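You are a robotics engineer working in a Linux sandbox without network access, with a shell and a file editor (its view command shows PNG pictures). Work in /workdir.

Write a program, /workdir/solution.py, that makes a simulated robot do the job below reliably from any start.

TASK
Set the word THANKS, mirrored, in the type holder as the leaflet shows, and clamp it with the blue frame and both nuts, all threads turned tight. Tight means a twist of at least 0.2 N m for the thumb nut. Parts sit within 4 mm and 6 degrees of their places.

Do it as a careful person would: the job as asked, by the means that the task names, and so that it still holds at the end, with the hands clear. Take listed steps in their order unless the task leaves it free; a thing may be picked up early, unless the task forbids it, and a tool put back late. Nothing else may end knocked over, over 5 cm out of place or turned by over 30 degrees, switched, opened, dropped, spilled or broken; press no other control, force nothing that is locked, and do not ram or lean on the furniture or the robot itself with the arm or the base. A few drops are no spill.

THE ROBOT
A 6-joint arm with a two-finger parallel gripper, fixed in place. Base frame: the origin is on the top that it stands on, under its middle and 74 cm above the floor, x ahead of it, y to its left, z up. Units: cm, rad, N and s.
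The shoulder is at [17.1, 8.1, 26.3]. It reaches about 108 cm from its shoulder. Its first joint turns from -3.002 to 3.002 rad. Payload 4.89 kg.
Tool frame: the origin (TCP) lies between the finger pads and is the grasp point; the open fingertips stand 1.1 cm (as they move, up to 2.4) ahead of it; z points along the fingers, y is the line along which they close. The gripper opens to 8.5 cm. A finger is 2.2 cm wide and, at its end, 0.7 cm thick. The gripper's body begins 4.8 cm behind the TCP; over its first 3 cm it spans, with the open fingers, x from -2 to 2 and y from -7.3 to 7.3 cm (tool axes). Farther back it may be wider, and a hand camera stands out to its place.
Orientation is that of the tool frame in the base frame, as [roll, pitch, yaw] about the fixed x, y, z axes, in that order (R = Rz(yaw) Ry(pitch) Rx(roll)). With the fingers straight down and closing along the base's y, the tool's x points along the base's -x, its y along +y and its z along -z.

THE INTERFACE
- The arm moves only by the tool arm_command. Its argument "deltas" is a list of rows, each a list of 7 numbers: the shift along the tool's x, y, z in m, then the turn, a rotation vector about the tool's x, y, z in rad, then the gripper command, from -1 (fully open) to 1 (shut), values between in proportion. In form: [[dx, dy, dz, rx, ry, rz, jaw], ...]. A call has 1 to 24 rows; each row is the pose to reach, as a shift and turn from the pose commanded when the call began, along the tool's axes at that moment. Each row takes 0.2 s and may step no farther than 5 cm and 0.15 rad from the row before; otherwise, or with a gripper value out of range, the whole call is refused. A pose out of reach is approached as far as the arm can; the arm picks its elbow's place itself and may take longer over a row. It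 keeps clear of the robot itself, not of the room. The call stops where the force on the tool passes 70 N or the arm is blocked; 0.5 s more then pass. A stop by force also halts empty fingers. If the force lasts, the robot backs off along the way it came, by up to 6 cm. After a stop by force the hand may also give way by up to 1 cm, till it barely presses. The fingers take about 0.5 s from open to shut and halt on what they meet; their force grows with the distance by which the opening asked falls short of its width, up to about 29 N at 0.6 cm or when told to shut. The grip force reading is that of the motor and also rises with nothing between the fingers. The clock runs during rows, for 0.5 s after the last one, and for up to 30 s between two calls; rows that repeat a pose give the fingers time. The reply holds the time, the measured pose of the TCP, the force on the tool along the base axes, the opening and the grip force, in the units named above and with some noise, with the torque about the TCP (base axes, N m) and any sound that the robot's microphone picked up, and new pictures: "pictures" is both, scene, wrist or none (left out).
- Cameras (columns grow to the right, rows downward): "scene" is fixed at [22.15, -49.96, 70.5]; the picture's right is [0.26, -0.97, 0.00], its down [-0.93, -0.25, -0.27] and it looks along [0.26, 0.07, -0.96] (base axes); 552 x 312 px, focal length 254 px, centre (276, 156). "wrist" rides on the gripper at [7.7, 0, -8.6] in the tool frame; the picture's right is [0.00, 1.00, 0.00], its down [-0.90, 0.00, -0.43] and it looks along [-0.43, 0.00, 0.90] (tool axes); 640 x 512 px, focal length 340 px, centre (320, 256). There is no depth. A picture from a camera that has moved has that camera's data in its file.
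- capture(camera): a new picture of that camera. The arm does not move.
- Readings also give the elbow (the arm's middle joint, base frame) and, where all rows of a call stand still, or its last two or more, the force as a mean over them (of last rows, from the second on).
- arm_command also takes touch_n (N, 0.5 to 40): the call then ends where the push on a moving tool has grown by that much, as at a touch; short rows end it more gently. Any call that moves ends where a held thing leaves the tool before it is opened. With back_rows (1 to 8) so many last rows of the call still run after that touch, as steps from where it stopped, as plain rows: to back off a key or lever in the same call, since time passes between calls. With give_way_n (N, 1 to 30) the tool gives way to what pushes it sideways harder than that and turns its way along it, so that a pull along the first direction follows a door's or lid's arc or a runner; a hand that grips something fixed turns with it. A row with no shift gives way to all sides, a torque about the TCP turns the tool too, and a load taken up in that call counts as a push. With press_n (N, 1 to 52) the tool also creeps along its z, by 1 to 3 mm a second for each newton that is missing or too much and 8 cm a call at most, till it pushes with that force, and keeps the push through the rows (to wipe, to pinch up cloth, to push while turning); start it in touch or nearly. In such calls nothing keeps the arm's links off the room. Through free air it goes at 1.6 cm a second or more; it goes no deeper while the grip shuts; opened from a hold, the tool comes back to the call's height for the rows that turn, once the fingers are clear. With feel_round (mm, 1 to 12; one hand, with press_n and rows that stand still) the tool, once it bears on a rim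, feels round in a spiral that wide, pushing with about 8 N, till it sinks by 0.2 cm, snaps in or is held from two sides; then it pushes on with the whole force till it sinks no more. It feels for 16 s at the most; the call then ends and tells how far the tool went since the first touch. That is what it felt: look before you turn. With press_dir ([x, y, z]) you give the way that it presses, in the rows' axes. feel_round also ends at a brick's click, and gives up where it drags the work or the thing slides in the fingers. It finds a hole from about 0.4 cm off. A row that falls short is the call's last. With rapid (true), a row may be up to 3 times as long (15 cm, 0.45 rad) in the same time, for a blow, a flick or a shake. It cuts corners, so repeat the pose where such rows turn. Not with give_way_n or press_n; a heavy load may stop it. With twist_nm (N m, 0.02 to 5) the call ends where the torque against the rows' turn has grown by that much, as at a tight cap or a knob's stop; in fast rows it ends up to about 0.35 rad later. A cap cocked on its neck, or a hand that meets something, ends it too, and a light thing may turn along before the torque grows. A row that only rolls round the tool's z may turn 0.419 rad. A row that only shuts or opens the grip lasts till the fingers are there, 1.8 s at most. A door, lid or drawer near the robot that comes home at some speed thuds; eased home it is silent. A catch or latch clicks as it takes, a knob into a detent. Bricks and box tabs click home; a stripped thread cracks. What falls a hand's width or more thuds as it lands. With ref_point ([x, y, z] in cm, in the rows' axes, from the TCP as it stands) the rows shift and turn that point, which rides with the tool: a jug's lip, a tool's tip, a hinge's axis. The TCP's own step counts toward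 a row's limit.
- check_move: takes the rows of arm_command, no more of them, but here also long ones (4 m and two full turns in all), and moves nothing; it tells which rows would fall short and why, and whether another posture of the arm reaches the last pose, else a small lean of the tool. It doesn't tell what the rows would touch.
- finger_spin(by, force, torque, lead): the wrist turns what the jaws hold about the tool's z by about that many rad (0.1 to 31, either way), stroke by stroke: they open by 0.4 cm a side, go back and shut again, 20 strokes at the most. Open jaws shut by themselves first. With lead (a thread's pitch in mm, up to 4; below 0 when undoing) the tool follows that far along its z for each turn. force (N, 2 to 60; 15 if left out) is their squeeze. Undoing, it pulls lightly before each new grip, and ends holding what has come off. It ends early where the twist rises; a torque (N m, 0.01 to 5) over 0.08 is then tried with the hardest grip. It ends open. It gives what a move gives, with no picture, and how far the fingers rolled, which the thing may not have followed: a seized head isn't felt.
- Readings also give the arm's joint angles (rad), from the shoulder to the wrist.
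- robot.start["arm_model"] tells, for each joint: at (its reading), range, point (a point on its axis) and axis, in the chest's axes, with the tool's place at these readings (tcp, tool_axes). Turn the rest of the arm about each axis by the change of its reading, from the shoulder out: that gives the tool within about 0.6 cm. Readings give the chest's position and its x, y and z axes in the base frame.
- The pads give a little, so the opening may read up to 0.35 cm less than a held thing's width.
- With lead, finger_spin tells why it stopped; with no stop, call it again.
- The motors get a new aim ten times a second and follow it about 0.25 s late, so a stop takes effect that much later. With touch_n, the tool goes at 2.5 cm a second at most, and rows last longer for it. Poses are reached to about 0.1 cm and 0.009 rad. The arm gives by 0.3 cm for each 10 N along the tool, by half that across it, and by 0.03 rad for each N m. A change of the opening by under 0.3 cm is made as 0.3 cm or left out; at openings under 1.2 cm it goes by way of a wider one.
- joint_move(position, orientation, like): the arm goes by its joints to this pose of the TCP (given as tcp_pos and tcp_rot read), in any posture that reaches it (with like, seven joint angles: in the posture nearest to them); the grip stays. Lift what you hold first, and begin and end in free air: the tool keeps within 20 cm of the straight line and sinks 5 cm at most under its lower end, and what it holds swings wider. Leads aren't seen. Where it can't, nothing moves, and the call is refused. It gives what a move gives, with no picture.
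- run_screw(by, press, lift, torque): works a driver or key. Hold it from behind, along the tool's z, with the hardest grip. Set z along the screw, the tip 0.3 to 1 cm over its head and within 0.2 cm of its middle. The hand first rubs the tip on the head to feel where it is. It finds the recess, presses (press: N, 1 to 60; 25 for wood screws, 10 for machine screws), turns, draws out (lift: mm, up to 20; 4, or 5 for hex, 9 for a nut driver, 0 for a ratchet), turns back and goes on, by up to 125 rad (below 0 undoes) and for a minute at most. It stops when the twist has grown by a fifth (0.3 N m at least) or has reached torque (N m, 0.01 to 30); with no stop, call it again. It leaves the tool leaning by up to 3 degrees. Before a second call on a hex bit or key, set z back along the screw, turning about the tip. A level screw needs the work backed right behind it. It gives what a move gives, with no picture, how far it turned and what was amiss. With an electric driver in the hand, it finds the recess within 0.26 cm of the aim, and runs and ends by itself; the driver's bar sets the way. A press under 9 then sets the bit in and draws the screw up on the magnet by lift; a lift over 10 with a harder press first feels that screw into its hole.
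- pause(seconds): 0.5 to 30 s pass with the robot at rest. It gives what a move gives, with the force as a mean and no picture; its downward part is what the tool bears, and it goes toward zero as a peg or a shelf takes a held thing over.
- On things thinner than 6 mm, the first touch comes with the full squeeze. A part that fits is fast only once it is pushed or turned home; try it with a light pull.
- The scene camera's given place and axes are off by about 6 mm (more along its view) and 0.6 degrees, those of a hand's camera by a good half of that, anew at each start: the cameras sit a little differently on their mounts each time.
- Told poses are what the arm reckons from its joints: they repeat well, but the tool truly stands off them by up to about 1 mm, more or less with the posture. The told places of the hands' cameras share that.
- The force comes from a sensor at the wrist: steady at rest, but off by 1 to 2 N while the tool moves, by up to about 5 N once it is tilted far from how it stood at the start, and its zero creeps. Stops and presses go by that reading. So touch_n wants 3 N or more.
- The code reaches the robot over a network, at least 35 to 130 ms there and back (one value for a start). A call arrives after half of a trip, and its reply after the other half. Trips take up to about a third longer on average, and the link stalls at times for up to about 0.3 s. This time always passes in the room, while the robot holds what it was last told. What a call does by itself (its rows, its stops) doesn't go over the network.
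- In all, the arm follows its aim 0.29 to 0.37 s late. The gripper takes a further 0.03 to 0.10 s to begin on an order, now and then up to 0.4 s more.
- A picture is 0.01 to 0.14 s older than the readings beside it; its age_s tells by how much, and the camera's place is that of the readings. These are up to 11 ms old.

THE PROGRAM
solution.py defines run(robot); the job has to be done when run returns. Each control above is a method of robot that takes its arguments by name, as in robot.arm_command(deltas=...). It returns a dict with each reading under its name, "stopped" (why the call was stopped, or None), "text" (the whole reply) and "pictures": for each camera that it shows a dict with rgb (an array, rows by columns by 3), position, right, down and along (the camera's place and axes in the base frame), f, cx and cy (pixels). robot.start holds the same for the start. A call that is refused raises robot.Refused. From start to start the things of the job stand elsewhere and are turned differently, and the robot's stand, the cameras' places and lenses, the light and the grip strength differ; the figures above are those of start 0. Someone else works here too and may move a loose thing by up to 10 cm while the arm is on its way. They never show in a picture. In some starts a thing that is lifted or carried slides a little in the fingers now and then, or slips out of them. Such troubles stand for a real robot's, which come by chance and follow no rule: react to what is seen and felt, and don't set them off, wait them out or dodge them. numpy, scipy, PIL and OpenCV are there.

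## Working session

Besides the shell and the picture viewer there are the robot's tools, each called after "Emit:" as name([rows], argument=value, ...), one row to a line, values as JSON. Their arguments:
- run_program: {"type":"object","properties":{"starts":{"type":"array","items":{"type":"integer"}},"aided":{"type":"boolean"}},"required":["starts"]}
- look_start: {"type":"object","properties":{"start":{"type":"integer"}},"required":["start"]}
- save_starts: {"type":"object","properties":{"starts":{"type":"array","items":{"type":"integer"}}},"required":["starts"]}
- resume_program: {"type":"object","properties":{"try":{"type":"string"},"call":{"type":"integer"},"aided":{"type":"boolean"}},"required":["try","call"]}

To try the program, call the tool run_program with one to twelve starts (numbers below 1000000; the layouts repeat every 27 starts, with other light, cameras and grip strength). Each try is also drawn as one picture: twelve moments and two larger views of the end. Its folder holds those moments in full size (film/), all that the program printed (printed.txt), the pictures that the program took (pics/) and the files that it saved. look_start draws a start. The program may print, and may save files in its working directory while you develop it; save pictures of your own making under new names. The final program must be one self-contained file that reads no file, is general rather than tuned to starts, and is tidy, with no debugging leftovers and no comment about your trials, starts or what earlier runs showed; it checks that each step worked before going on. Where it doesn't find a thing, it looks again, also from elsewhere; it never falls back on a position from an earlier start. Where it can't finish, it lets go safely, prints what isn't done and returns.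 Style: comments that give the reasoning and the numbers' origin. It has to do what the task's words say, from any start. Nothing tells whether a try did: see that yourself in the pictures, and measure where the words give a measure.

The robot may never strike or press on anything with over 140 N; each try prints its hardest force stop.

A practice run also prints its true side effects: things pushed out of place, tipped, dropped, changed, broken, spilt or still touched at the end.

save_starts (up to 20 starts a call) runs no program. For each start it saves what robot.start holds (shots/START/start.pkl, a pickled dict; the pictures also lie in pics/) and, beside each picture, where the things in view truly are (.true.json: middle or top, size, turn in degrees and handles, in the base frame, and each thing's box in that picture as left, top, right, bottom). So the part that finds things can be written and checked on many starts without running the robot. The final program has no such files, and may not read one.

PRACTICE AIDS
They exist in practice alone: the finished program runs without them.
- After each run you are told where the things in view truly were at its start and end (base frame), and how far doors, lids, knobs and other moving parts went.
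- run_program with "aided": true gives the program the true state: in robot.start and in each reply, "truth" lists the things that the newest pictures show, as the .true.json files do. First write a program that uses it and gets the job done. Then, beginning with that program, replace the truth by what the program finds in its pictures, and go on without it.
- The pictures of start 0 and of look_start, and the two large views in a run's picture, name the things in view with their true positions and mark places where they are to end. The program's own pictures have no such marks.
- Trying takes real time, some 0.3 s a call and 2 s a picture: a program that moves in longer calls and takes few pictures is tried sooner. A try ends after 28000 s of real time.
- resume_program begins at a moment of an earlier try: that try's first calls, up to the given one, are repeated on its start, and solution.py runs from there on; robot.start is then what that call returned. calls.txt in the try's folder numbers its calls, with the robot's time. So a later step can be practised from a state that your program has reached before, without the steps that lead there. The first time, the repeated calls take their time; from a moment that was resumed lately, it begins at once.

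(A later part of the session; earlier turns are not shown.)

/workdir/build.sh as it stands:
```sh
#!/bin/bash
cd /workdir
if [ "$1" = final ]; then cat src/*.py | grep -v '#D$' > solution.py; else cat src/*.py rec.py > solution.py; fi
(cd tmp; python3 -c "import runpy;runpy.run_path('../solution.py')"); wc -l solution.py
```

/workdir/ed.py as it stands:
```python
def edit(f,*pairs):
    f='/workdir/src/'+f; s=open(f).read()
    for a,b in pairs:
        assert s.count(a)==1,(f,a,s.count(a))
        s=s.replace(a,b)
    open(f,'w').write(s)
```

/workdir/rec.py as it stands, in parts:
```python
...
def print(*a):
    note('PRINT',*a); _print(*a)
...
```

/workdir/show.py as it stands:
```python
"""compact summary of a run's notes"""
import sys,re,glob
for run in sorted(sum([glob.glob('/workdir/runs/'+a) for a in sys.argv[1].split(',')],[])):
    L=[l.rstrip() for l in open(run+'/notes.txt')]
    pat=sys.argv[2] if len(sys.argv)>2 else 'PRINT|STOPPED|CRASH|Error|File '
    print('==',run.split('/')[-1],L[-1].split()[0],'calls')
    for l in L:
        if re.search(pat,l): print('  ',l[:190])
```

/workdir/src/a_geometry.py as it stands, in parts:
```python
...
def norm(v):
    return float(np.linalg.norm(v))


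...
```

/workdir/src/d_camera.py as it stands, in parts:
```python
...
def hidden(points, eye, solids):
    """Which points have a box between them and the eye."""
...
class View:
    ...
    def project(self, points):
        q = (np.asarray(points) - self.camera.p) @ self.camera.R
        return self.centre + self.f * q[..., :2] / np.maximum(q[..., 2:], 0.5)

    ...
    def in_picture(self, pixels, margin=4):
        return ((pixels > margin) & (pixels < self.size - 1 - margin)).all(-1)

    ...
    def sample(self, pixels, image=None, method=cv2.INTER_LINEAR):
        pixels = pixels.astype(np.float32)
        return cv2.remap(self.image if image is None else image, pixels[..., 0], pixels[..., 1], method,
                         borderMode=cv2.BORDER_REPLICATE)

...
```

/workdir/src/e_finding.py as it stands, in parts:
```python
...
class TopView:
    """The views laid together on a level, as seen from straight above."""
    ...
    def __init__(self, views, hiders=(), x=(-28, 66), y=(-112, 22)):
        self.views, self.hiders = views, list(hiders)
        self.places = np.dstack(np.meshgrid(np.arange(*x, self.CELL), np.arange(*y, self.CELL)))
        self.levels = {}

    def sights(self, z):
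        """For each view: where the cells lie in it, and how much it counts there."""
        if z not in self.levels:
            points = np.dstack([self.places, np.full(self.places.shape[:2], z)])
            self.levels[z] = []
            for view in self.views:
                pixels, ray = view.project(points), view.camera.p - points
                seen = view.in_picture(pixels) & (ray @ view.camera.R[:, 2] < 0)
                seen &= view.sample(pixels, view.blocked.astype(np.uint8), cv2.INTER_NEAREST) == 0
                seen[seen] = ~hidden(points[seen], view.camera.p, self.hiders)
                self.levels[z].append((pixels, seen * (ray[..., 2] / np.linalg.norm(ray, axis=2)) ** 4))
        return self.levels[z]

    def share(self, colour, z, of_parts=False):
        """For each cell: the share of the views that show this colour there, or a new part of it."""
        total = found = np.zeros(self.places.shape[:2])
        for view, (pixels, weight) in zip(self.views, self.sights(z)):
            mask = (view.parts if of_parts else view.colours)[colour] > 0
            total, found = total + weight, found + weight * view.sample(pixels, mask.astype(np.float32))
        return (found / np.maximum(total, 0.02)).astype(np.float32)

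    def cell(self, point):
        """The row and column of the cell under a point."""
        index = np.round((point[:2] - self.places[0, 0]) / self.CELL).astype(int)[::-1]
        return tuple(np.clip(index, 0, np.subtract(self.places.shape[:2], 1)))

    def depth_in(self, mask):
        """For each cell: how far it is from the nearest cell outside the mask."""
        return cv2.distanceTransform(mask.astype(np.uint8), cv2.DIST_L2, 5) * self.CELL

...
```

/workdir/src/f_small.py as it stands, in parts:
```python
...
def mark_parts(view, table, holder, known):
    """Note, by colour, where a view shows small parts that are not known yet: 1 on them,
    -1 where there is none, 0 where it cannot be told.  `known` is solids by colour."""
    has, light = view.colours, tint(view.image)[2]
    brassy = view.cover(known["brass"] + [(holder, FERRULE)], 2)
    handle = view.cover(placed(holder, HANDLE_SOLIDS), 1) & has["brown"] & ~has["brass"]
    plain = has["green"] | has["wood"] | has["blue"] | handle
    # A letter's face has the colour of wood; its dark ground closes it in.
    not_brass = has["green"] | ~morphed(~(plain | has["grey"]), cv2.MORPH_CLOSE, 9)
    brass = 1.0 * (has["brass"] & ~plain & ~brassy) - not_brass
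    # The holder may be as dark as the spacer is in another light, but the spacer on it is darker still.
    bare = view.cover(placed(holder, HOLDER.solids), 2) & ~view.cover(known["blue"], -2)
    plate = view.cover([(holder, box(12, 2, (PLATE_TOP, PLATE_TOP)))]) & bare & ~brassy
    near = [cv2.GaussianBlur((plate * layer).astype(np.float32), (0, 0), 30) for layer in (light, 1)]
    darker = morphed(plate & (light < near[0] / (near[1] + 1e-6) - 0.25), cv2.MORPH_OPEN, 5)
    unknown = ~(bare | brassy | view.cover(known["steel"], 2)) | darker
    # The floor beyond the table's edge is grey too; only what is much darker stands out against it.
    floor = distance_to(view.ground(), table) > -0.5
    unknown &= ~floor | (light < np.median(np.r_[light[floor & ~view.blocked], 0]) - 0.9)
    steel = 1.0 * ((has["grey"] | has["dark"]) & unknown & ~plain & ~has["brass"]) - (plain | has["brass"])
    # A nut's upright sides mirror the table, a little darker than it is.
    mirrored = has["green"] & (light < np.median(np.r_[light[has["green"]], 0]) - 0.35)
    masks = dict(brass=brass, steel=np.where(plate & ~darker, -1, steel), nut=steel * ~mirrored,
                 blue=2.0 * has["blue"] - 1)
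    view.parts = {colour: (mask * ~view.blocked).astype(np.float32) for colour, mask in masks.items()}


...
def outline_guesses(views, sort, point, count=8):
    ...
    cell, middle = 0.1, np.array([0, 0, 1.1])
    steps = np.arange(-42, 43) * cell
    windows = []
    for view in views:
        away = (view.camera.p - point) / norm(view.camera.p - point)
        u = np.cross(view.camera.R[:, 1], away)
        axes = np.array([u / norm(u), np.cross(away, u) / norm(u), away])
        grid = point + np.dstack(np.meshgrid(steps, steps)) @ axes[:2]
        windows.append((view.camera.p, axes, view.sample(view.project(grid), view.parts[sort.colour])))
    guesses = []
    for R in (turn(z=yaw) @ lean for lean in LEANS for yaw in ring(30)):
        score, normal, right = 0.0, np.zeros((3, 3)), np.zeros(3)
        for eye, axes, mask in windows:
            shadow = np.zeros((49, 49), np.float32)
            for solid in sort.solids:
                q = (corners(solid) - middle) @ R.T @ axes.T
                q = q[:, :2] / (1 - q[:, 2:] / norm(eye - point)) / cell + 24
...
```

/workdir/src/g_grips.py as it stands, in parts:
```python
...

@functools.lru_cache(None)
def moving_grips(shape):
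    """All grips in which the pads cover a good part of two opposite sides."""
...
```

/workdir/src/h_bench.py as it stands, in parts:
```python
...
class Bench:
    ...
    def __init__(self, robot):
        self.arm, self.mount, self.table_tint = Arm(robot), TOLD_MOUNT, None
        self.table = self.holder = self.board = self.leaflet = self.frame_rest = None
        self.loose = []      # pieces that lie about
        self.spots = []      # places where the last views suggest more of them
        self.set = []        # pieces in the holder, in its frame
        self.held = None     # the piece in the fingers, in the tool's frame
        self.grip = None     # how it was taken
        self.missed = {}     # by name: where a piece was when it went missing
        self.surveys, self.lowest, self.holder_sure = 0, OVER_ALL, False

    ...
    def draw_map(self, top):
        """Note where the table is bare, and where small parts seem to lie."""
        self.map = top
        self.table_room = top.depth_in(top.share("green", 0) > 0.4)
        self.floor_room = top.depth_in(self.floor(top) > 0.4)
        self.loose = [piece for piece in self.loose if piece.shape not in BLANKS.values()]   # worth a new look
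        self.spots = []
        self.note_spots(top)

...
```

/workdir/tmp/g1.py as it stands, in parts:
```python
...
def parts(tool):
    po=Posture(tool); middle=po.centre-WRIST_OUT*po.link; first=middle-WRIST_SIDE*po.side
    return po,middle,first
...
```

Emit:
run_program(starts=[112,113,114,115,116,117,118,119,120,121,122,123])

```text
start 112: the simulator could not run this start; take another

start 113: the program ran to its end; ended at 1416 s after 549 calls; force stops 0; side effects: none; picture: runs/030_start113/film.png
truly, at the start (base frame, cm): type holder middle [24.5, -58.2, 1.6], turned 93.0 degrees; brass letter s middle [21.6, -93.6, 2.1], turned -1.0 degrees; brass letter k middle [28.9, -95.9, 1.0], turned -76.0 degrees; brass letter n middle [16.5, -89.4, 2.1], turned 125.0 degrees; brass letter a middle [40.3, -66.0, 1.3], turned -124.0 degrees; brass letter h middle [40.3, -84.5, 1.3], turned 127.0 degrees; brass letter t middle [37.8, -50.3, 1.3], turned -178.0 degrees; steel spacer middle [43.8, -72.9, 1.1], turned -36.0 degrees; clamp frame middle [27.4, -34.0, 1.5], turned 159.0 degrees; thumb nut middle [48.0, -26.7, 0.7], turned 20.0 degrees; thumb nut middle [36.0, -24.5, 0.7], turned 159.0 degrees; leaflet middle [-4.1, -48.6, 13.3], turned 92.0 degrees; brass letter l middle [17.2, -84.9, 2.1], turned 94.0 degrees; type board middle [23.6, -84.5, 0.6], turned 94.0 degrees; brass letter e middle [29.9, -84.0, 2.1], turned 94.0 degrees; frame rest middle [27.4, -34.0, 0.6], turned 159.0 degrees
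truly, at the end (base frame, cm): type holder middle [24.5, -58.2, 1.6], turned 93.0 degrees; brass letter s middle [30.0, -63.6, 2.0], turned -87.0 degrees; brass letter k middle [29.9, -61.8, 2.0], turned 93.0 degrees; brass letter n middle [29.8, -59.8, 2.0], turned -87.0 degrees; brass letter a middle [29.7, -57.7, 2.0], turned 93.0 degrees; brass letter h middle [29.6, -55.6, 2.0], turned 93.0 degrees; brass letter t middle [29.5, -53.7, 2.0], turned 93.0 degrees; steel spacer middle [29.4, -52.2, 1.8], turned -87.0 degrees; clamp frame middle [29.8, -57.9, 1.7], turned 93.0 degrees; thumb nut middle [30.3, -68.3, 2.6], turned 90.0 degrees; thumb nut middle [29.2, -47.5, 2.6], turned -146.0 degrees; brass letter e middle [29.9, -84.0, 2.1], turned 94.0 degrees; leaflet middle [-4.1, -48.6, 13.3], turned 92.0 degrees; type board middle [23.6, -84.5, 0.6], turned 94.0 degrees; brass letter l middle [17.2, -84.9, 2.1], turned 94.0 degrees
THANKS is set and clamped, and both nuts are tight.

start 114: the program ran to its end; ended at 1207 s after 458 calls; force stops 0; side effects: none; picture: runs/030_start114/film.png
truly, at the start (base frame, cm): type holder middle [23.2, -54.6, 1.6], turned 105.0 degrees; brass letter s middle [47.7, -69.3, 1.3], turned 98.0 degrees; brass letter k middle [26.6, -84.4, 2.1], turned -21.0 degrees; brass letter n middle [44.5, -80.5, 1.3], turned -170.0 degrees; brass letter a middle [10.1, -83.6, 1.3], turned -48.0 degrees; brass letter h middle [14.0, -78.0, 1.3], turned -94.0 degrees; brass letter t middle [18.0, -85.8, 1.3], turned 125.0 degrees; clamp frame middle [21.2, -34.6, 1.5], turned -179.0 degrees; thumb nut middle [37.8, -32.9, 0.7], turned 89.0 degrees; thumb nut middle [30.5, -19.5, 0.7], turned -85.0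 degrees; leaflet middle [-4.2, -46.3, 13.3], turned 87.0 degrees
truly, at the end (base frame, cm): type holder middle [23.1, -54.5, 1.6], turned 105.0 degrees; brass letter s middle [29.6, -58.7, 2.0], turned 104.0 degrees; brass letter k middle [29.2, -57.0, 2.0], turned 105.0 degrees; brass letter n middle [28.7, -55.0, 2.0], turned -76.0 degrees; brass letter a middle [28.2, -53.0, 2.0], turned 104.0 degrees; brass letter h middle [27.6, -51.0, 2.0], turned -75.0 degrees; brass letter t middle [27.1, -49.1, 2.0], turned 104.0 degrees; steel spacer middle [26.8, -47.6, 1.8], turned -76.0 degrees; clamp frame middle [28.2, -53.1, 1.7], turned -76.0 degrees; thumb nut middle [30.8, -63.2, 2.6], turned 92.0 degrees; thumb nut middle [25.6, -43.1, 2.6], turned -49.0 degrees; frame rest middle [21.2, -34.6, 0.6], turned -179.0 degrees; brass letter e middle [36.9, -80.5, 2.1], turned 90.0 degrees; type board middle [30.5, -80.5, 0.6], turned 90.0 degrees; brass letter l middle [24.1, -80.5, 2.1], turned 90.0 degrees; leaflet middle [-4.2, -46.3, 13.3], turned 87.0 degrees
THANKS is set and clamped, and both nuts are tight.

start 115: the simulator could not run this start; take another

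start 116: the simulator could not run this start; take another

start 117: the program ran to its end; ended at 1609 s after 625 calls; force stops 0; side effects: none; picture: runs/030_start117/film.png
truly, at the start (base frame, cm): type holder middle [22.9, -53.2, 1.6], turned 101.0 degrees; brass letter s middle [28.2, -91.5, 1.6], turned -18.0 degrees; brass letter k middle [37.3, -62.0, 1.3], turned -142.0 degrees; brass letter n middle [41.6, -93.5, 1.3], turned -78.0 degrees; brass letter a middle [46.6, -80.9, 1.3], turned 164.0 degrees; brass letter h middle [37.1, -91.7, 1.3], turned -172.0 degrees; brass letter t middle [45.9, -59.4, 1.3], turned -85.0 degrees; steel spacer middle [15.1, -76.3, 1.1], turned -68.0 degrees; clamp frame middle [31.5, -30.5, 1.5], turned -156.0 degrees; thumb nut middle [40.5, -50.3, 0.7], turned -39.0 degrees; thumb nut middle [47.1, -53.1, 0.7], turned -176.0 degrees; leaflet middle [-2.8, -46.8, 13.3], turned 99.0 degrees; frame rest middle [31.5, -30.5, 0.6], turned -156.0 degrees
truly, at the end (base frame, cm): type holder middle [23.0, -53.1, 1.6], turned 101.0 degrees; brass letter s middle [29.3, -57.6, 2.0], turned 101.0 degrees; brass letter k middle [28.9, -55.9, 2.0], turned 101.0 degrees; brass letter n middle [28.5, -53.9, 2.0], turned 101.0 degrees; brass letter a middle [28.1, -51.9, 2.0], turned 101.0 degrees; brass letter h middle [27.7, -49.9, 2.0], turned -79.0 degrees; brass letter t middle [27.3, -47.9, 2.0], turned 101.0 degrees; steel spacer middle [27.0, -46.5, 1.8], turned -78.0 degrees; clamp frame middle [28.2, -52.0, 1.7], turned -79.0 degrees; thumb nut middle [26.1, -41.9, 2.6], turned 161.0 degrees; thumb nut middle [30.2, -62.3, 2.6], turned -87.0 degrees; frame rest middle [31.5, -30.5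, 0.6], turned -156.0 degrees; leaflet middle [-2.8, -46.8, 13.3], turned 99.0 degrees; brass letter e middle [36.9, -80.5, 2.1], turned 90.0 degrees; brass letter l middle [24.1, -80.5, 2.1], turned 90.0 degrees; type board middle [30.5, -80.5, 0.6], turned 90.0 degrees
Trying again: the N slipped out of the fingers.
Trying again: the letter is no longer where it was seen.
Trying again: the A slipped out of the fingers.
THANKS is set and clamped, and both nuts are tight.

start 118: the simulator could not run this start; take another

start 119: the simulator could not run this start; take another

start 120: the program ran to its end; ended at 1800 s after 713 calls; force stops 0; side effects: none; picture: runs/030_start120/film.png
truly, at the start (base frame, cm): type holder middle [27.7, -52.9, 1.6], turned 88.0 degrees; brass letter s middle [24.5, -92.5, 1.3], turned 103.0 degrees; brass letter k middle [41.0, -64.8, 1.3], turned 28.0 degrees; brass letter n middle [14.0, -76.3, 1.3], turned 2.0 degrees; brass letter a middle [47.7, -88.1, 1.3], turned 124.0 degrees; brass letter h middle [44.5, -80.8, 1.3], turned -106.0 degrees; brass letter t middle [40.2, -51.0, 1.3], turned 171.0 degrees; steel spacer middle [17.0, -69.3, 1.1], turned 39.0 degrees; clamp frame middle [17.9, -32.3, 1.5], turned -180.0 degrees; thumb nut middle [30.9, -22.0, 0.7], turned 150.0 degrees; thumb nut middle [47.1, -27.4, 0.7], turned 109.0 degrees; leaflet middle [-0.5, -61.3, 13.3], turned 88.0 degrees
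truly, at the end (base frame, cm): type holder middle [27.6, -52.8, 1.6], turned 88.0 degrees; brass letter s middle [32.7, -58.6, 2.0], turned 88.0 degrees; brass letter k middle [32.7, -56.9, 2.0], turned 88.0 degrees; brass letter n middle [32.8, -54.8, 2.0], turned -92.0 degrees; brass letter a middle [32.8, -52.7, 2.0], turned 88.0 degrees; brass letter h middle [32.9, -50.7, 2.0], turned -92.0 degrees; brass letter t middle [32.9, -48.7, 2.0], turned 88.0 degrees; steel spacer middle [33.0, -47.1, 1.8], turned 88.0 degrees; clamp frame middle [32.9, -52.9, 1.7], turned -92.0 degrees; thumb nut middle [33.1, -42.6, 2.6], turned 159.0 degrees; thumb nut middle [32.5, -63.3, 2.6], turned -35.0 degrees; frame rest middle [17.9, -32.3, 0.6], turned -180.0 degrees; leaflet middle [-0.5, -61.3, 13.3], turned 88.0 degrees; brass letter e middle [36.9, -80.5, 2.1], turned 90.0 degrees; type board middle [30.5, -80.5, 0.6], turned 90.0 degrees; brass letter l middle [24.1, -80.5, 2.1], turned 90.0 degrees
Trying again: the S slipped out of the fingers.
Trying again: the spacer met something above its place.
Trying again: the nut slipped out of the fingers.
Trying again: the nut is no longer where it was seen.
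THANKS is set and clamped, and both nuts are tight.

start 121: the program ran to its end; ended at 1470 s after 556 calls; force stops 0; side effects: none; picture: runs/030_start121/film.png
truly, at the start (base frame, cm): type holder middle [31.7, -34.9, 1.6], turned 180.0 degrees; brass letter t middle [51.6, -37.8, 1.3], turned -30.0 degrees; clamp frame middle [38.8, -20.3, 1.5], turned 178.0 degrees; thumb nut middle [40.9, 0.5, 0.7], turned 25.0 degrees; frame rest middle [38.8, -20.3, 0.6], turned 178.0 degrees; nesting box lid middle [31.5, 14.0, 0.7], turned 92.0 degrees
truly, at the end (base frame, cm): type holder middle [31.7, -34.5, 1.6], turned 179.0 degrees; brass letter s middle [37.4, -29.3, 2.0], turned -1.0 degrees; brass letter k middle [35.7, -29.3, 2.0], turned 179.0 degrees; brass letter n middle [33.6, -29.3, 2.0], turned -1.0 degrees; brass letter a middle [31.5, -29.2, 2.0], turned 179.0 degrees; brass letter h middle [29.5, -29.2, 2.0], turned -1.0 degrees; brass letter t middle [27.5, -29.2, 2.0], turned 179.0 degrees; steel spacer middle [26.0, -29.2, 1.8], turned -1.0 degrees; clamp frame middle [31.7, -29.2, 1.7], turned -1.0 degrees; thumb nut middle [21.3, -29.1, 2.6], turned 94.0 degrees; thumb nut middle [42.1, -29.4, 2.6], turned 163.0 degrees; frame rest middle [38.8, -20.3, 0.6], turned 178.0 degrees; leaflet middle [3.4, -49.9, 13.3], turned 88.0 degrees; nesting box lid middle [31.5, 14.0, 0.7], turned 92.0 degrees; brass letter e middle [39.9, -65.1, 2.1], turned 90.0 degrees; brass letter l middle [27.1, -65.2, 2.1], turned 90.0 degrees
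THANKS is set and clamped, and both nuts are tight.

start 122: the program ran to its end; ended at 1389 s after 503 calls; force stops 0; side effects: none; picture: runs/030_start122/film.png
truly, at the start (base frame, cm): type holder middle [29.6, -48.4, 1.6], turned -5.0 degrees; brass letter a middle [51.1, -65.3, 1.3], turned 24.0 degrees; brass letter t middle [51.9, -71.0, 1.3], turned -11.0 degrees; steel spacer middle [36.7, -65.1, 1.1], turned 167.0 degrees; clamp frame middle [35.1, -31.8, 1.5], turned -178.0 degrees; thumb nut middle [48.8, -53.1, 0.7], turned 113.0 degrees; thumb nut middle [48.9, -23.1, 0.7], turned 132.0 degrees; frame rest middle [35.1, -31.8, 0.6], turned -178.0 degrees; nesting box lid middle [31.5, -1.0, 0.7], turned 92.0 degrees
truly, at the end (base frame, cm): type holder middle [29.6, -48.1, 1.6], turned -5.0 degrees; brass letter s middle [23.5, -52.9, 2.0], turned 175.0 degrees; brass letter k middle [25.2, -53.1, 2.0], turned -5.0 degrees; brass letter n middle [27.3, -53.2, 2.0], turned -5.0 degrees; brass letter a middle [29.4, -53.4, 2.0], turned -5.0 degrees; brass letter h middle [31.4, -53.6, 2.0], turned -5.0 degrees; brass letter t middle [33.4, -53.7, 2.0], turned -5.0 degrees; steel spacer middle [35.0, -53.9, 1.8], turned -5.0 degrees; clamp frame middle [29.2, -53.5, 1.7], turned 175.0 degrees; thumb nut middle [39.5, -54.2, 2.6], turned 84.0 degrees; thumb nut middle [18.8, -52.5, 2.6], turned -23.0 degrees; frame rest middle [35.1, -31.8, 0.6], turned -178.0 degrees; brass letter l middle [29.1, -80.5, 2.1], turned 90.0 degrees; type board middle [35.5, -80.5, 0.6], turned 90.0 degrees; brass letter e middle [41.9, -80.5, 2.1], turned 90.0 degrees; leaflet middle [-0.7, -61.4, 13.3], turned 90.0 degrees
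THANKS is set and clamped, and both nuts are tight.

start 123: the program ran to its end; ended at 1450 s after 551 calls; force stops 0; side effects: none; picture: runs/030_start123/film.png
truly, at the start (base frame, cm): type holder middle [28.6, -53.4, 1.6], turned 92.0 degrees; brass letter s middle [16.7, -50.6, 1.3], turned -19.0 degrees; brass letter k middle [28.9, -80.9, 2.1], turned 1.0 degrees; brass letter a middle [25.4, -74.8, 2.1], turned 170.0 degrees; brass letter h middle [10.7, -78.9, 1.3], turned 161.0 degrees; brass letter t middle [20.5, -83.4, 2.1], turned -89.0 degrees; steel spacer middle [3.2, -80.8, 1.1], turned 169.0 degrees; clamp frame middle [29.1, -34.2, 1.5], turned -173.0 degrees; thumb nut middle [40.7, -20.8, 0.7], turned 71.0 degrees; thumb nut middle [41.1, -59.4, 0.7], turned -118.0 degrees; leaflet middle [-6.1, -52.7, 13.3], turned 104.0 degrees; brass letter l middle [19.9, -77.5, 2.1], turned 91.0 degrees; type board middle [26.3, -77.5, 0.6], turned 91.0 degrees; brass letter e middle [32.7, -77.4, 2.1], turned 91.0 degrees; frame rest middle [29.1, -34.2, 0.6], turned -173.0 degrees
truly, at the end (base frame, cm): type holder middle [28.6, -53.3, 1.6], turned 92.0 degrees; brass letter s middle [34.0, -58.8, 2.0], turned 92.0 degrees; brass letter k middle [34.0, -57.1, 2.0], turned 92.0 degrees; brass letter n middle [33.9, -55.0, 2.0], turned 92.0 degrees; brass letter a middle [33.8, -52.9, 2.0], turned 92.0 degrees; brass letter h middle [33.8, -50.9, 2.0], turned 92.0 degrees; brass letter t middle [33.7, -48.9, 2.0], turned 92.0 degrees; steel spacer middle [33.7, -47.4, 1.8], turned 92.0 degrees; clamp frame middle [33.9, -53.1, 1.7], turned -88.0 degrees; thumb nut middle [33.5, -42.7, 2.6], turned 138.0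 degrees; thumb nut middle [34.1, -63.5, 2.6], turned -81.0 degrees; frame rest middle [29.1, -34.2, 0.6], turned -173.0 degrees; brass letter e middle [32.7, -77.4, 2.1], turned 91.0 degrees; type board middle [26.3, -77.5, 0.6], turned 91.0 degrees; brass letter l middle [19.9, -77.5, 2.1], turned 91.0 degrees; leaflet middle [-6.1, -52.7, 13.3], turned 104.0 degrees
THANKS is set and clamped, and both nuts are tight.
```

```bash
cd /workdir; ls -d runs/030*; for s in 112 115 116 118 119; do ls runs/030_start$s 2>/dev/null | head -3; tail -3 runs/030_start$s/notes.txt 2>/dev/null; done; df -h /workdir /tmp | cat; free -g; du -sh runs; python3 show.py '030_*' 'PRINT|STOPPED|CRASH|SHORT|twist'
```

```text
runs/030_start112
runs/030_start113
runs/030_start114
runs/030_start115
runs/030_start116
runs/030_start117
runs/030_start118
runs/030_start119
runs/030_start120
runs/030_start121
runs/030_start122
runs/030_start123
notes.txt
pics
printed.txt
24 STEP setting the S 55.8
28 examined brass 0.69 E@(37.4,-77.6,0.80 y88 t0) m0.77
33 examined brass 0.65 K@(5.1,-80.9,-0.00 y72 t0) m0.81
notes.txt
pics
printed.txt
326 STEP setting the spacer 667.0
333 examined steel 1.04 nut@(46.2,-23.2,-0.00 y-18 t0) m0.94
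339 examined steel 0.99 nut@(16.4,-30.6,-0.00 y-120 t0) m0.85
notes.txt
pics
printed.txt
354 plan frame@(35.3,-35.6,1.20 y171 t0) m1.00 slant 0 4.0 5.7 None
358 hover frame 0.9 0.85 [-0.03 0.00 -0.00 0.00 -0.00 0.08]
365 gripped False 4.0 4.0
notes.txt
pics
printed.txt
28 examined brass 0.83 E@(42.0,-80.5,0.80 y89 t0) m0.76
32 examined brass 0.73 L@(29.2,-80.5,0.80 y89 t0) m0.73
36 examined brass 0.73 A@(52.8,-89.7,-0.00 y104 t0) m0.81
notes.txt
pics
printed.txt
324 examined steel 1.08 nut@(31.1,-20.6,-0.00 y-163 t0) m0.90
330 examined steel 1.06 nut@(41.5,-34.1,-0.00 y-8 t0) m0.92
342 examined steel 0.89 nut@(31.1,-20.6,-0.00 y-155 t0) m0.76
Filesystem      Size  Used Avail Use% Mounted on
/dev/vda        252G   16G   66G  19% /
/dev/vda        252G   16G   66G  19% /
               total        used        free      shared  buff/cache   available
Mem:               3           0           3           0           0           3
Swap:              0           0           0
14G	runs
== 030_start112 33 calls
== 030_start113 546 calls
   460 STOPPED the twist at the wrist rose to the torque asked for [30.29, -68.33, 5.16] 3.84
   460 spin [30.29 -68.33 5.16] gers rolled: 0.017; strokes: 2; stopped: the twist at the wrist rose to the torque asked for
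   508 twist [0.21 0.18 0.26 0.17 0.04 0.12 0.00] 27.7
   526 twist [0.03 0.05 0.00 0.00 0.09 0.15 0.00] 27.7
   528 STOPPED the twist at the wrist rose to the torque asked for [29.13, -47.52, 4.81] 3.84
   528 spin [29.13 -47.52 4.81] ingers rolled: 0.0; strokes: 2; stopped: the twist at the wrist rose to the torque asked for
   544 twist [0.19 0.21 0.24 0.29] 27.6
   546 PRINT THANKS is set and clamped, and both nuts are tight.
== 030_start114 455 calls
   390 STOPPED the twist at the wrist rose to the torque asked for [30.82, -63.3, 4.7] 3.84
   390 spin [30.82 -63.30 4.70] gers rolled: 2.251; strokes: 3; stopped: the twist at the wrist rose to the torque asked for
   435 twist [0.19 0.15 0.39] 39.2
   453 twist [0.09 0.11 0.10 0.16 0.21 0.27 0.00] 40.3
   455 PRINT THANKS is set and clamped, and both nuts are tight.
== 030_start115 339 calls
== 030_start116 365 calls
   199 PRINT Trying again: the A is no longer where it was seen.
== 030_start117 622 calls
   162 STOPPED stopped in row 6: the held thing left the tool; the commanded pose is now the measured one [42.44, -78.14, 8.72] 0.0
   164 PRINT Trying again: the N slipped out of the fingers.
   200 PRINT Trying again: the letter is no longer where it was seen.
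   289 STOPPED stopped in row 5: the held thing left the tool; the commanded pose is now the measured one [46.39, -80.75, 8.28] 0.0
   291 PRINT Trying again: the A slipped out of the fingers.
   557 STOPPED the twist at the wrist rose to the torque asked for [30.24, -62.35, 4.72] 3.84
   557 spin [30.24 -62.35 4.72] gers rolled: 3.159; strokes: 4; stopped: the twist at the wrist rose to the torque asked for
   587 STOPPED the twist at the wrist rose to the torque asked for [26.13, -41.93, 4.67] 3.84
   587 spin [26.13 -41.93 4.67] ers rolled: 16.022; strokes: 7; stopped: the twist at the wrist rose to the torque asked for
   603 twist [0.26 0.16 0.30] 33.8
   620 twist [0.10 0.16 0.19 0.25 0.31] 33.5
   622 PRINT THANKS is set and clamped, and both nuts are tight.
== 030_start118 36 calls
== 030_start119 342 calls
   229 STOPPED stopped in row 15: the held thing left the tool; the commanded pose is now the measured one [35.03, -52.56, 8.5] 0.0
   231 PRINT Trying again: the H slipped out of the fingers.
== 030_start120 710 calls
   40 STOPPED stopped in row 6: the held thing left the tool; the commanded pose is now the measured one [24.01, -77.48, 8.57] 0.0
   42 PRINT Trying again: the S slipped out of the fingers.
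   392 PRINT Trying again: the spacer met something above its place.
   493 STOPPED stopped in row 4: the held thing left the tool; the commanded pose is now the measured one [31.18, -27.06, 7.72] 0.0
   495 PRINT Trying again: the nut slipped out of the fingers.
   531 STOPPED the twist at the wrist rose to the torque asked for [32.56, -63.47, 4.76] 3.89
   531 spin [32.56 -63.47 4.76] gers rolled: 4.416; strokes: 4; stopped: the twist at the wrist rose to the torque asked for
   561 PRINT Trying again: the nut is no longer where it was seen.
   678 STOPPED the twist at the wrist rose to the torque asked for [33.15, -42.55, 4.96] 3.83
   678 spin [33.15 -42.55 4.96] gers rolled: 2.234; strokes: 3; stopped: the twist at the wrist rose to the torque asked for
   692 twist [0.24 0.36] 33.2
   708 twist [0.20 0.26 0.26 0.33] 32.7
   710 PRINT THANKS is set and clamped, and both nuts are tight.
== 030_start121 553 calls
   456 STOPPED the twist at the wrist rose to the torque asked for [42.17, -29.52, 4.7] 3.85
   456 spin [42.17 -29.52 4.70] gers rolled: 2.251; strokes: 3; stopped: the twist at the wrist rose to the torque asked for
   519 STOPPED the twist at the wrist rose to the torque asked for [21.4, -29.11, 4.74] 3.85
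   519 spin [21.40 -29.11 4.74] gers rolled: 4.311; strokes: 4; stopped: the twist at the wrist rose to the torque asked for
   534 twist [0.12 0.35] 39.9
   551 twist [0.10 0.15 0.20 0.23 0.28] 39.6
   553 PRINT THANKS is set and clamped, and both nuts are tight.
== 030_start122 500 calls
   435 STOPPED the twist at the wrist rose to the torque asked for [18.78, -52.48, 4.76] 3.84
   435 spin [18.78 -52.48 4.76] gers rolled: 5.323; strokes: 4; stopped: the twist at the wrist rose to the torque asked for
   463 STOPPED stopped in row 6: it sank and bears again, or is held from two sides; the commanded pose is now the measured one [39.47, -54.36, 5.45] 2.56
   466 STOPPED the twist at the wrist rose to the torque asked for [39.57, -54.25, 4.87] 3.84
   466 spin [39.57 -54.25 4.87] gers rolled: 5.219; strokes: 4; stopped: the twist at the wrist rose to the torque asked for
   480 twist [0.18 0.29] 38.8
   498 twist [0.12 0.17 0.18 0.20 0.26 0.32 0.00] 39.2
   500 PRINT THANKS is set and clamped, and both nuts are tight.
== 030_start123 548 calls
   461 STOPPED the twist at the wrist rose to the torque asked for [34.22, -63.68, 4.8] 3.84
   461 spin [34.22 -63.68 4.80] gers rolled: 3.543; strokes: 4; stopped: the twist at the wrist rose to the torque asked for
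   491 STOPPED the twist at the wrist rose to the torque asked for [33.53, -42.7, 4.77] 3.84
   491 spin [33.53 -42.70 4.77] ngers rolled: 0.82; strokes: 2; stopped: the twist at the wrist rose to the torque asked for
   509 twist [0.21 -0.01 0.15 0.21 0.16 0.06 0.00] 23.6
   511 STOPPED the twist at the wrist rose to the torque asked for [34.29, -63.52, 4.75] 3.84
   511 spin [34.29 -63.52 4.75] gers rolled: 0.017; strokes: 2; stopped: the twist at the wrist rose to the torque asked for
   528 twist [0.11 0.14 0.15 0.21 0.29] 23.3
   546 twist [0.00 0.09 0.17 0.24 0.11 0.05 0.00] 23.6
   548 PRINT THANKS is set and clamped, and both nuts are tight.
```

```bash
cd /workdir; for s in 112 113 114 115 116 117 118 119 120 121 122 123; do python3 - <<EOF
import glob,os,time
fs=sorted(glob.glob('runs/030_start$s/v*.pkl')); T=[os.path.getmtime(f) for f in fs]
f=lambda t:time.strftime('%H:%M:%S',time.gmtime(t))
gaps=sorted(((b-a,fs[i+1][-8:-4]) for i,(a,b) in enumerate(zip(T,T[1:]))),reverse=True)[:2]
print($s,f(T[0]),f(T[-1]),fs[-1][-8:-4],f(os.path.getmtime('runs/030_start$s/notes.txt')),[(round(a),b) for a,b in gaps])
EOF
done; free -m; nproc
```

```text
112 04:35:41 04:37:08 0037 04:37:03 [(33, '0026'), (25, '0018')]
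113 04:35:49 05:14:02 0549 05:13:59 [(954, '0028'), (401, '0351')]
114 04:35:50 05:11:46 0458 05:11:43 [(972, '0030'), (413, '0375')]
115 04:35:49 05:01:12 0349 05:00:33 [(1073, '0030'), (50, '0028')]
116 04:35:41 05:01:07 0358 05:01:11 [(1089, '0040'), (34, '0038')]
117 04:35:59 05:16:11 0625 05:16:08 [(1146, '0026'), (415, '0317')]
118 04:35:40 04:37:39 0038 04:37:08 [(34, '0038'), (34, '0026')]
119 04:35:58 05:01:12 0348 05:01:02 [(1147, '0026'), (33, '0018')]
120 04:35:58 05:17:39 0713 05:17:36 [(1147, '0026'), (401, '0356')]
121 04:35:49 05:14:33 0556 05:14:30 [(1149, '0027'), (412, '0360')]
122 04:35:42 05:13:20 0503 05:13:17 [(994, '0032'), (420, '0372')]
123 04:36:01 05:14:25 0551 05:14:22 [(1146, '0026'), (417, '0357')]
               total        used        free      shared  buff/cache   available
Mem:            3984         395        3143          13         689        3589
Swap:              0           0           0
2
```

```bash
cd /workdir; cat > tmp/f4.py <<'EOF'
import sys; sys.path.insert(0,'/workdir')
from ed import edit
edit('e_finding.py',('''        self.levels = {}

    def sights(self, z):
        """For each view: where the cells lie in it, and how much it counts there."""
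        if z not in self.levels:
            points = np.dstack([self.places, np.full(self.places.shape[:2], z)])
            self.levels[z] = []
            for view in self.views:
                pixels, ray = view.project(points), view.camera.p - points
                seen = view.in_picture(pixels) & (ray @ view.camera.R[:, 2] < 0)
                seen &= view.sample(pixels, view.blocked.astype(np.uint8), cv2.INTER_NEAREST) == 0
                seen[seen] = ~hidden(points[seen], view.camera.p, self.hiders)
                self.levels[z].append((pixels, seen * (ray[..., 2] / np.linalg.norm(ray, axis=2)) ** 4))
        return self.levels[z]

    def share(self, colour, z, of_parts=False):
        """For each cell: the share of the views that show this colour there, or a new part of it."""
        total = found = np.zeros(self.places.shape[:2])
        for view, (pixels, weight) in zip(self.views, self.sights(z)):
            mask = (view.parts if of_parts else view.colours)[colour] > 0
            total, found = total + weight, found + weight * view.sample(pixels, mask.astype(np.float32))
        return (found / np.maximum(total, 0.02)).astype(np.float32)
''','''
    def share(self, colour, z, of_parts=False):
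        """For each cell: the share of the views that show this colour there, or a new part
        of it.  A view counts the more, the more steeply it looks down on the cell."""
        total = found = np.zeros(self.places.shape[:2])
        points = np.dstack([self.places, total + z])
        for view in self.views:
            pixels, ray = view.project(points), view.camera.p - points
            seen = view.in_picture(pixels) & (ray @ view.camera.R[:, 2] < 0)
            seen &= view.sample(pixels, view.blocked.astype(np.uint8), cv2.INTER_NEAREST) == 0
            seen[seen] = ~hidden(points[seen], view.camera.p, self.hiders)
            weight = seen * (ray[..., 2] / np.linalg.norm(ray, axis=2)) ** 4
            mask = (view.parts if of_parts else view.colours)[colour] > 0
            total, found = total + weight, found + weight * view.sample(pixels, mask.astype(np.float32))
        return (found / np.maximum(total, 0.02)).astype(np.float32)
'''))
edit('f_small.py',("(mask * ~view.blocked).astype(np.float32)","(mask * ~view.blocked).astype(np.int8)"),
("view.sample(view.project(grid), view.parts[sort.colour])))","view.sample(view.project(grid), np.float32(view.parts[sort.colour]))))"))
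edit('g_grips.py',("@functools.lru_cache(None)\ndef moving_grips","@functools.lru_cache(2)\ndef moving_grips"))
edit('h_bench.py',("        self.map = top\n",""),
("        self.table = self.holder = self.board = self.leaflet = self.frame_rest = None\n",
"""        self.table = self.holder = self.board = self.leaflet = self.frame_rest = None
        self.map = TopView([])                      # its cells are those of the next two
        self.table_room = self.floor_room = None    # how far round a cell the table, or the board, is bare
"""))
EOF
python3 tmp/f4.py; sed -i 's/print(len(b.map.levels),rss())//' tmp/m1.py; python3 tmp/m1.py; grep -n "self.map" src/*.py | cut -c1-150
```

```text
import 84 now 84
bench 231 now 217 6.693201780319214
grips 231 now 109
1.083 steel [ 48.  -26.8   1.4]; 1.048 steel [ 36.  -24.4   1.4]; 0.935 brass [ 16.8 -89.2   1.4]; 0.892 steel [ 43.6 -72.8   1.4]; 0.813 brass [ 28.8 -95.2   1.4]; 0.804 brass [ 30.  -83.6   1.4]; 0.804 brass [ 17.6 -84.8   1.4]; 0.691 brass [ 21.6 -93.2   1.4]; 0.51 brass [ 39.6 -65.2   1.4]; 0.433 brass [ 40.  -83.6   1.4]; 0.376 brass [ 37.6 -51.2   1.4]; 0.357 steel [ 27.2 -10.4   2.8]; 0.32 steel [ 28.4 -52.    1.4]; 0.26 brass [ 20.4 -58.8   1.4]; src/h_bench.py:23:        self.map = TopView([])                      # its cells are those of the next two
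src/h_bench.py:66:        return sum(0.3 * max(1 - self.floor_room[self.map.cell(point)], 0) for point in outside)
src/h_bench.py:74:        places = self.map.places
src/h_bench.py:76:        room, chosen = np.minimum(self.table_room, self.map.depth_in(~self.map.covered(self.tall(7)))), []
src/i_job.py:156:            behind = min(self.table_room[self.map.cell(tool @ [x, 0, 7.5])] for x in (-2, -4, -6, -8))
```

```bash
cd /workdir; python3 show.py '030_start120' '.' | awk '$1>=365 && $1<=430' | cut -c1-150;  python3 show.py '030_start120' '.' | awk '$1>=530 && $1<=660' | cut -c1-150; python3 show.py '030_start117' '.' | awk '$1>=160 && $1<=230' | cut -c1-150
```

```text
   368 examined steel 0.94 spacer@(17.0,-69.3,0.00 y39 t0) m0.72
   368 plan spacer@(17.0,-69.3,0.00 y39 t0) m0.72 slant 0 2.2 3.9000000000000004 None
   372 hover spacer 0.85 0.85 [0.01 0.02 -0.00 0.00 0.00 -0.23]
   379 gripped False 2.19 2.2
   382 spacer [-0.26 -0.07]
   385 holder 0.88 [-0.02 -0.03 0.17]
   392 PRINT Trying again: the spacer met something above its place.
   397 put down [-0.00 0.01 0.34 -0.00 -0.34 -0.04]
   410 examined steel 2.0 spacer@(42.8,-43.2,0.00 y134 t0) m0.70
   410 plan spacer@(42.8,-43.2,0.00 y134 t0) m0.70 slant 0 2.2 3.9000000000000004 None
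   413 hover spacer 0.7 0.7 [0.01 -0.03 -0.00 -0.00 -0.00 0.67]
   420 gripped False 2.19 2.2
   423 spacer [-0.01 -0.19]
   426 holder 0.88 [-0.01 0.03 -0.17]
   530 spin [32.51 -63.41 4.86] xes: [[1.0, 0.0, 0.0], [0.0, 1.0, 0.0], [0.0, 0.0, 1.0]]; fingers rolled: 15.708; strokes: 6
   531 STOPPED the twist at the wrist rose to the torque asked for [32.56, -63.47, 4.76] 3.89
   531 spin [32.56 -63.47 4.76] gers rolled: 4.416; strokes: 4; stopped: the twist at the wrist rose to the torque asked for
   532 STEP screwing on the nut by the spacer 1260.2
   540 examined steel 0.76 nut@(31.1,-23.2,1.27 y-99 t90) m0.86
   540 plan nut@(31.1,-23.2,1.27 y-99 t90) m0.86 slant 0 2.58 4.28 (23.2,-62.8,1.25 y27 t90)
   543 hover nut 0.92 0.92 [0.00 0.03 -0.00 -0.20 -0.00 -0.00]
   550 gripped False 2.51 2.58
   556 put down [0.00 -0.00 0.00 -0.15 -0.24 0.12]
   558 plan nut@(23.2,-62.8,1.25 y27 t90) m1.00 slant 45 2.58 4.28 (44.8,-57.6,0.00 y90 t0)
   561 hover nut 0.42 0.42 [-0.00 0.16 -0.14 -3.03 -0.00 0.00]
   561 PRINT Trying again: the nut is no longer where it was seen.
   579 examined steel 0.76 nut@(23.4,-64.4,1.30 y90 t91) m0.75
   579 plan nut@(23.4,-64.4,1.30 y90 t91) m0.75 slant 38 2.58 4.28 (39.2,-34.8,0.00 y-45 t0)
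   582 hover nut 0.71 0.71 [-0.00 -0.01 0.00 -0.35 -0.00 0.00]
   589 gripped False 2.57 2.58
   595 put down [-0.04 0.03 -0.23 0.13 0.05 0.01]
   604 examined steel 2.0 nut@(39.1,-34.8,1.30 y46 t180) m0.92
   604 plan nut@(39.1,-34.8,1.30 y46 t180) m0.92 slant 52 2.58 4.28 (23.2,-62.8,1.34 y-0 t90)
   607 hover nut 0.82 0.82 [0.00 -0.01 0.00 0.00 -0.00 -0.00]
   614 gripped False 2.51 2.58
   620 put down [-0.08 -0.01 0.07 -0.15 -0.14 -0.04]
   622 plan nut@(23.2,-62.8,1.34 y-0 t90) m1.00 slant 45 2.58 4.28 (44.8,-57.6,0.00 y45 t0)
   625 hover nut 0.51 0.51 [-0.07 0.12 0.07 -2.65 -1.53 0.00]
   632 gripped False 2.51 2.58
   638 put down [-0.03 -0.02 -0.08 -0.09 0.03 -0.02]
   647 examined steel 2.0 nut@(44.7,-57.7,-0.00 y-120 t0) m0.90
   647 plan nut@(44.7,-57.7,-0.00 y-120 t0) m0.90 slant 0 2.58 4.28 None
   651 hover nut 0.95 0.95 [-0.00 0.01 -0.00 0.00 -0.00 0.00]
   658 gripped False 2.59 2.58
   160 gripped False 2.21 2.2
   162 STOPPED stopped in row 6: the held thing left the tool; the commanded pose is now the measured one [42.44, -78.14, 8.72] 0.0
   164 PRINT Trying again: the N slipped out of the fingers.
   180 examined brass 0.72 letter@(43.2,-84.8,1.57 y116 t104) m0.68
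   180 plan letter@(43.2,-84.8,1.57 y116 t104) m0.68 slant 1 2.2 3.9000000000000004 (46.0,-32.4,1.60 y45 t103)
   183 hover letter 0.64 0.64 [-0.01 0.00 0.02 -0.02 0.93 -0.24]
   190 gripped False 2.21 2.2
   195 put down [-0.05 0.10 -0.06 -0.17 0.27 -0.12]
   197 plan letter@(46.0,-32.4,1.60 y45 t103) m1.00 slant 58 2.2 3.9000000000000004 (44.8,-41.6,0.00 y90 t0)
   200 hover letter 0.41 0.41 [0.09 -0.03 -0.12 0.00 2.92 -0.67]
   200 PRINT Trying again: the letter is no longer where it was seen.
   216 examined brass 0.97 letter@(46.1,-32.4,1.64 y44 t105) m0.80
   220 examined brass 0.52 T@(46.0,-59.4,-0.00 y-85 t0) m0.83
   220 plan letter@(46.1,-32.4,1.64 y44 t105) m0.80 slant 60 2.1 3.8 (21.6,-64.4,0.00 y0 t0)
   223 hover letter 0.58 0.58 [-0.02 -0.04 -0.15 0.00 0.60 -0.16]
   230 gripped False 2.21 2.1
```

```bash
cd /workdir; ./build.sh; awk 'length>120 {print FILENAME": "FNR": "$0}' src/*.py | grep -v '#D$'; rm -rf runs/00[1-7]_* runs/009_* runs/01[0-9]_*; du -sh runs
```

```text
2053 solution.py
src/f_small.py: 218:     upright = [fit(views, NUT, flat(*point[:2], level), lying(0.8, 1e-4), (20, 14, 10, 8), hiders)[0] for level in levels]
src/g_grips.py: 143:     freed = {a: sum(gap_between(points + turn(z=a)[:, 0] * d, others) for d in (1, 2)) for a in ring(16, piece.pose.yaw)}
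src/h_bench.py: 240:             close = self.look_from(tool_from_wrist(self.holder.p + UP * 14, [0, 0, roll]) for roll in (-2.3, -0.8, 0.8, 2.3))
src/i_job.py: 141:             (centre, doubt), ray = self.expected, (self.held.centre - self.mount.p) / norm(self.held.centre - self.mount.p)
12G	runs
```

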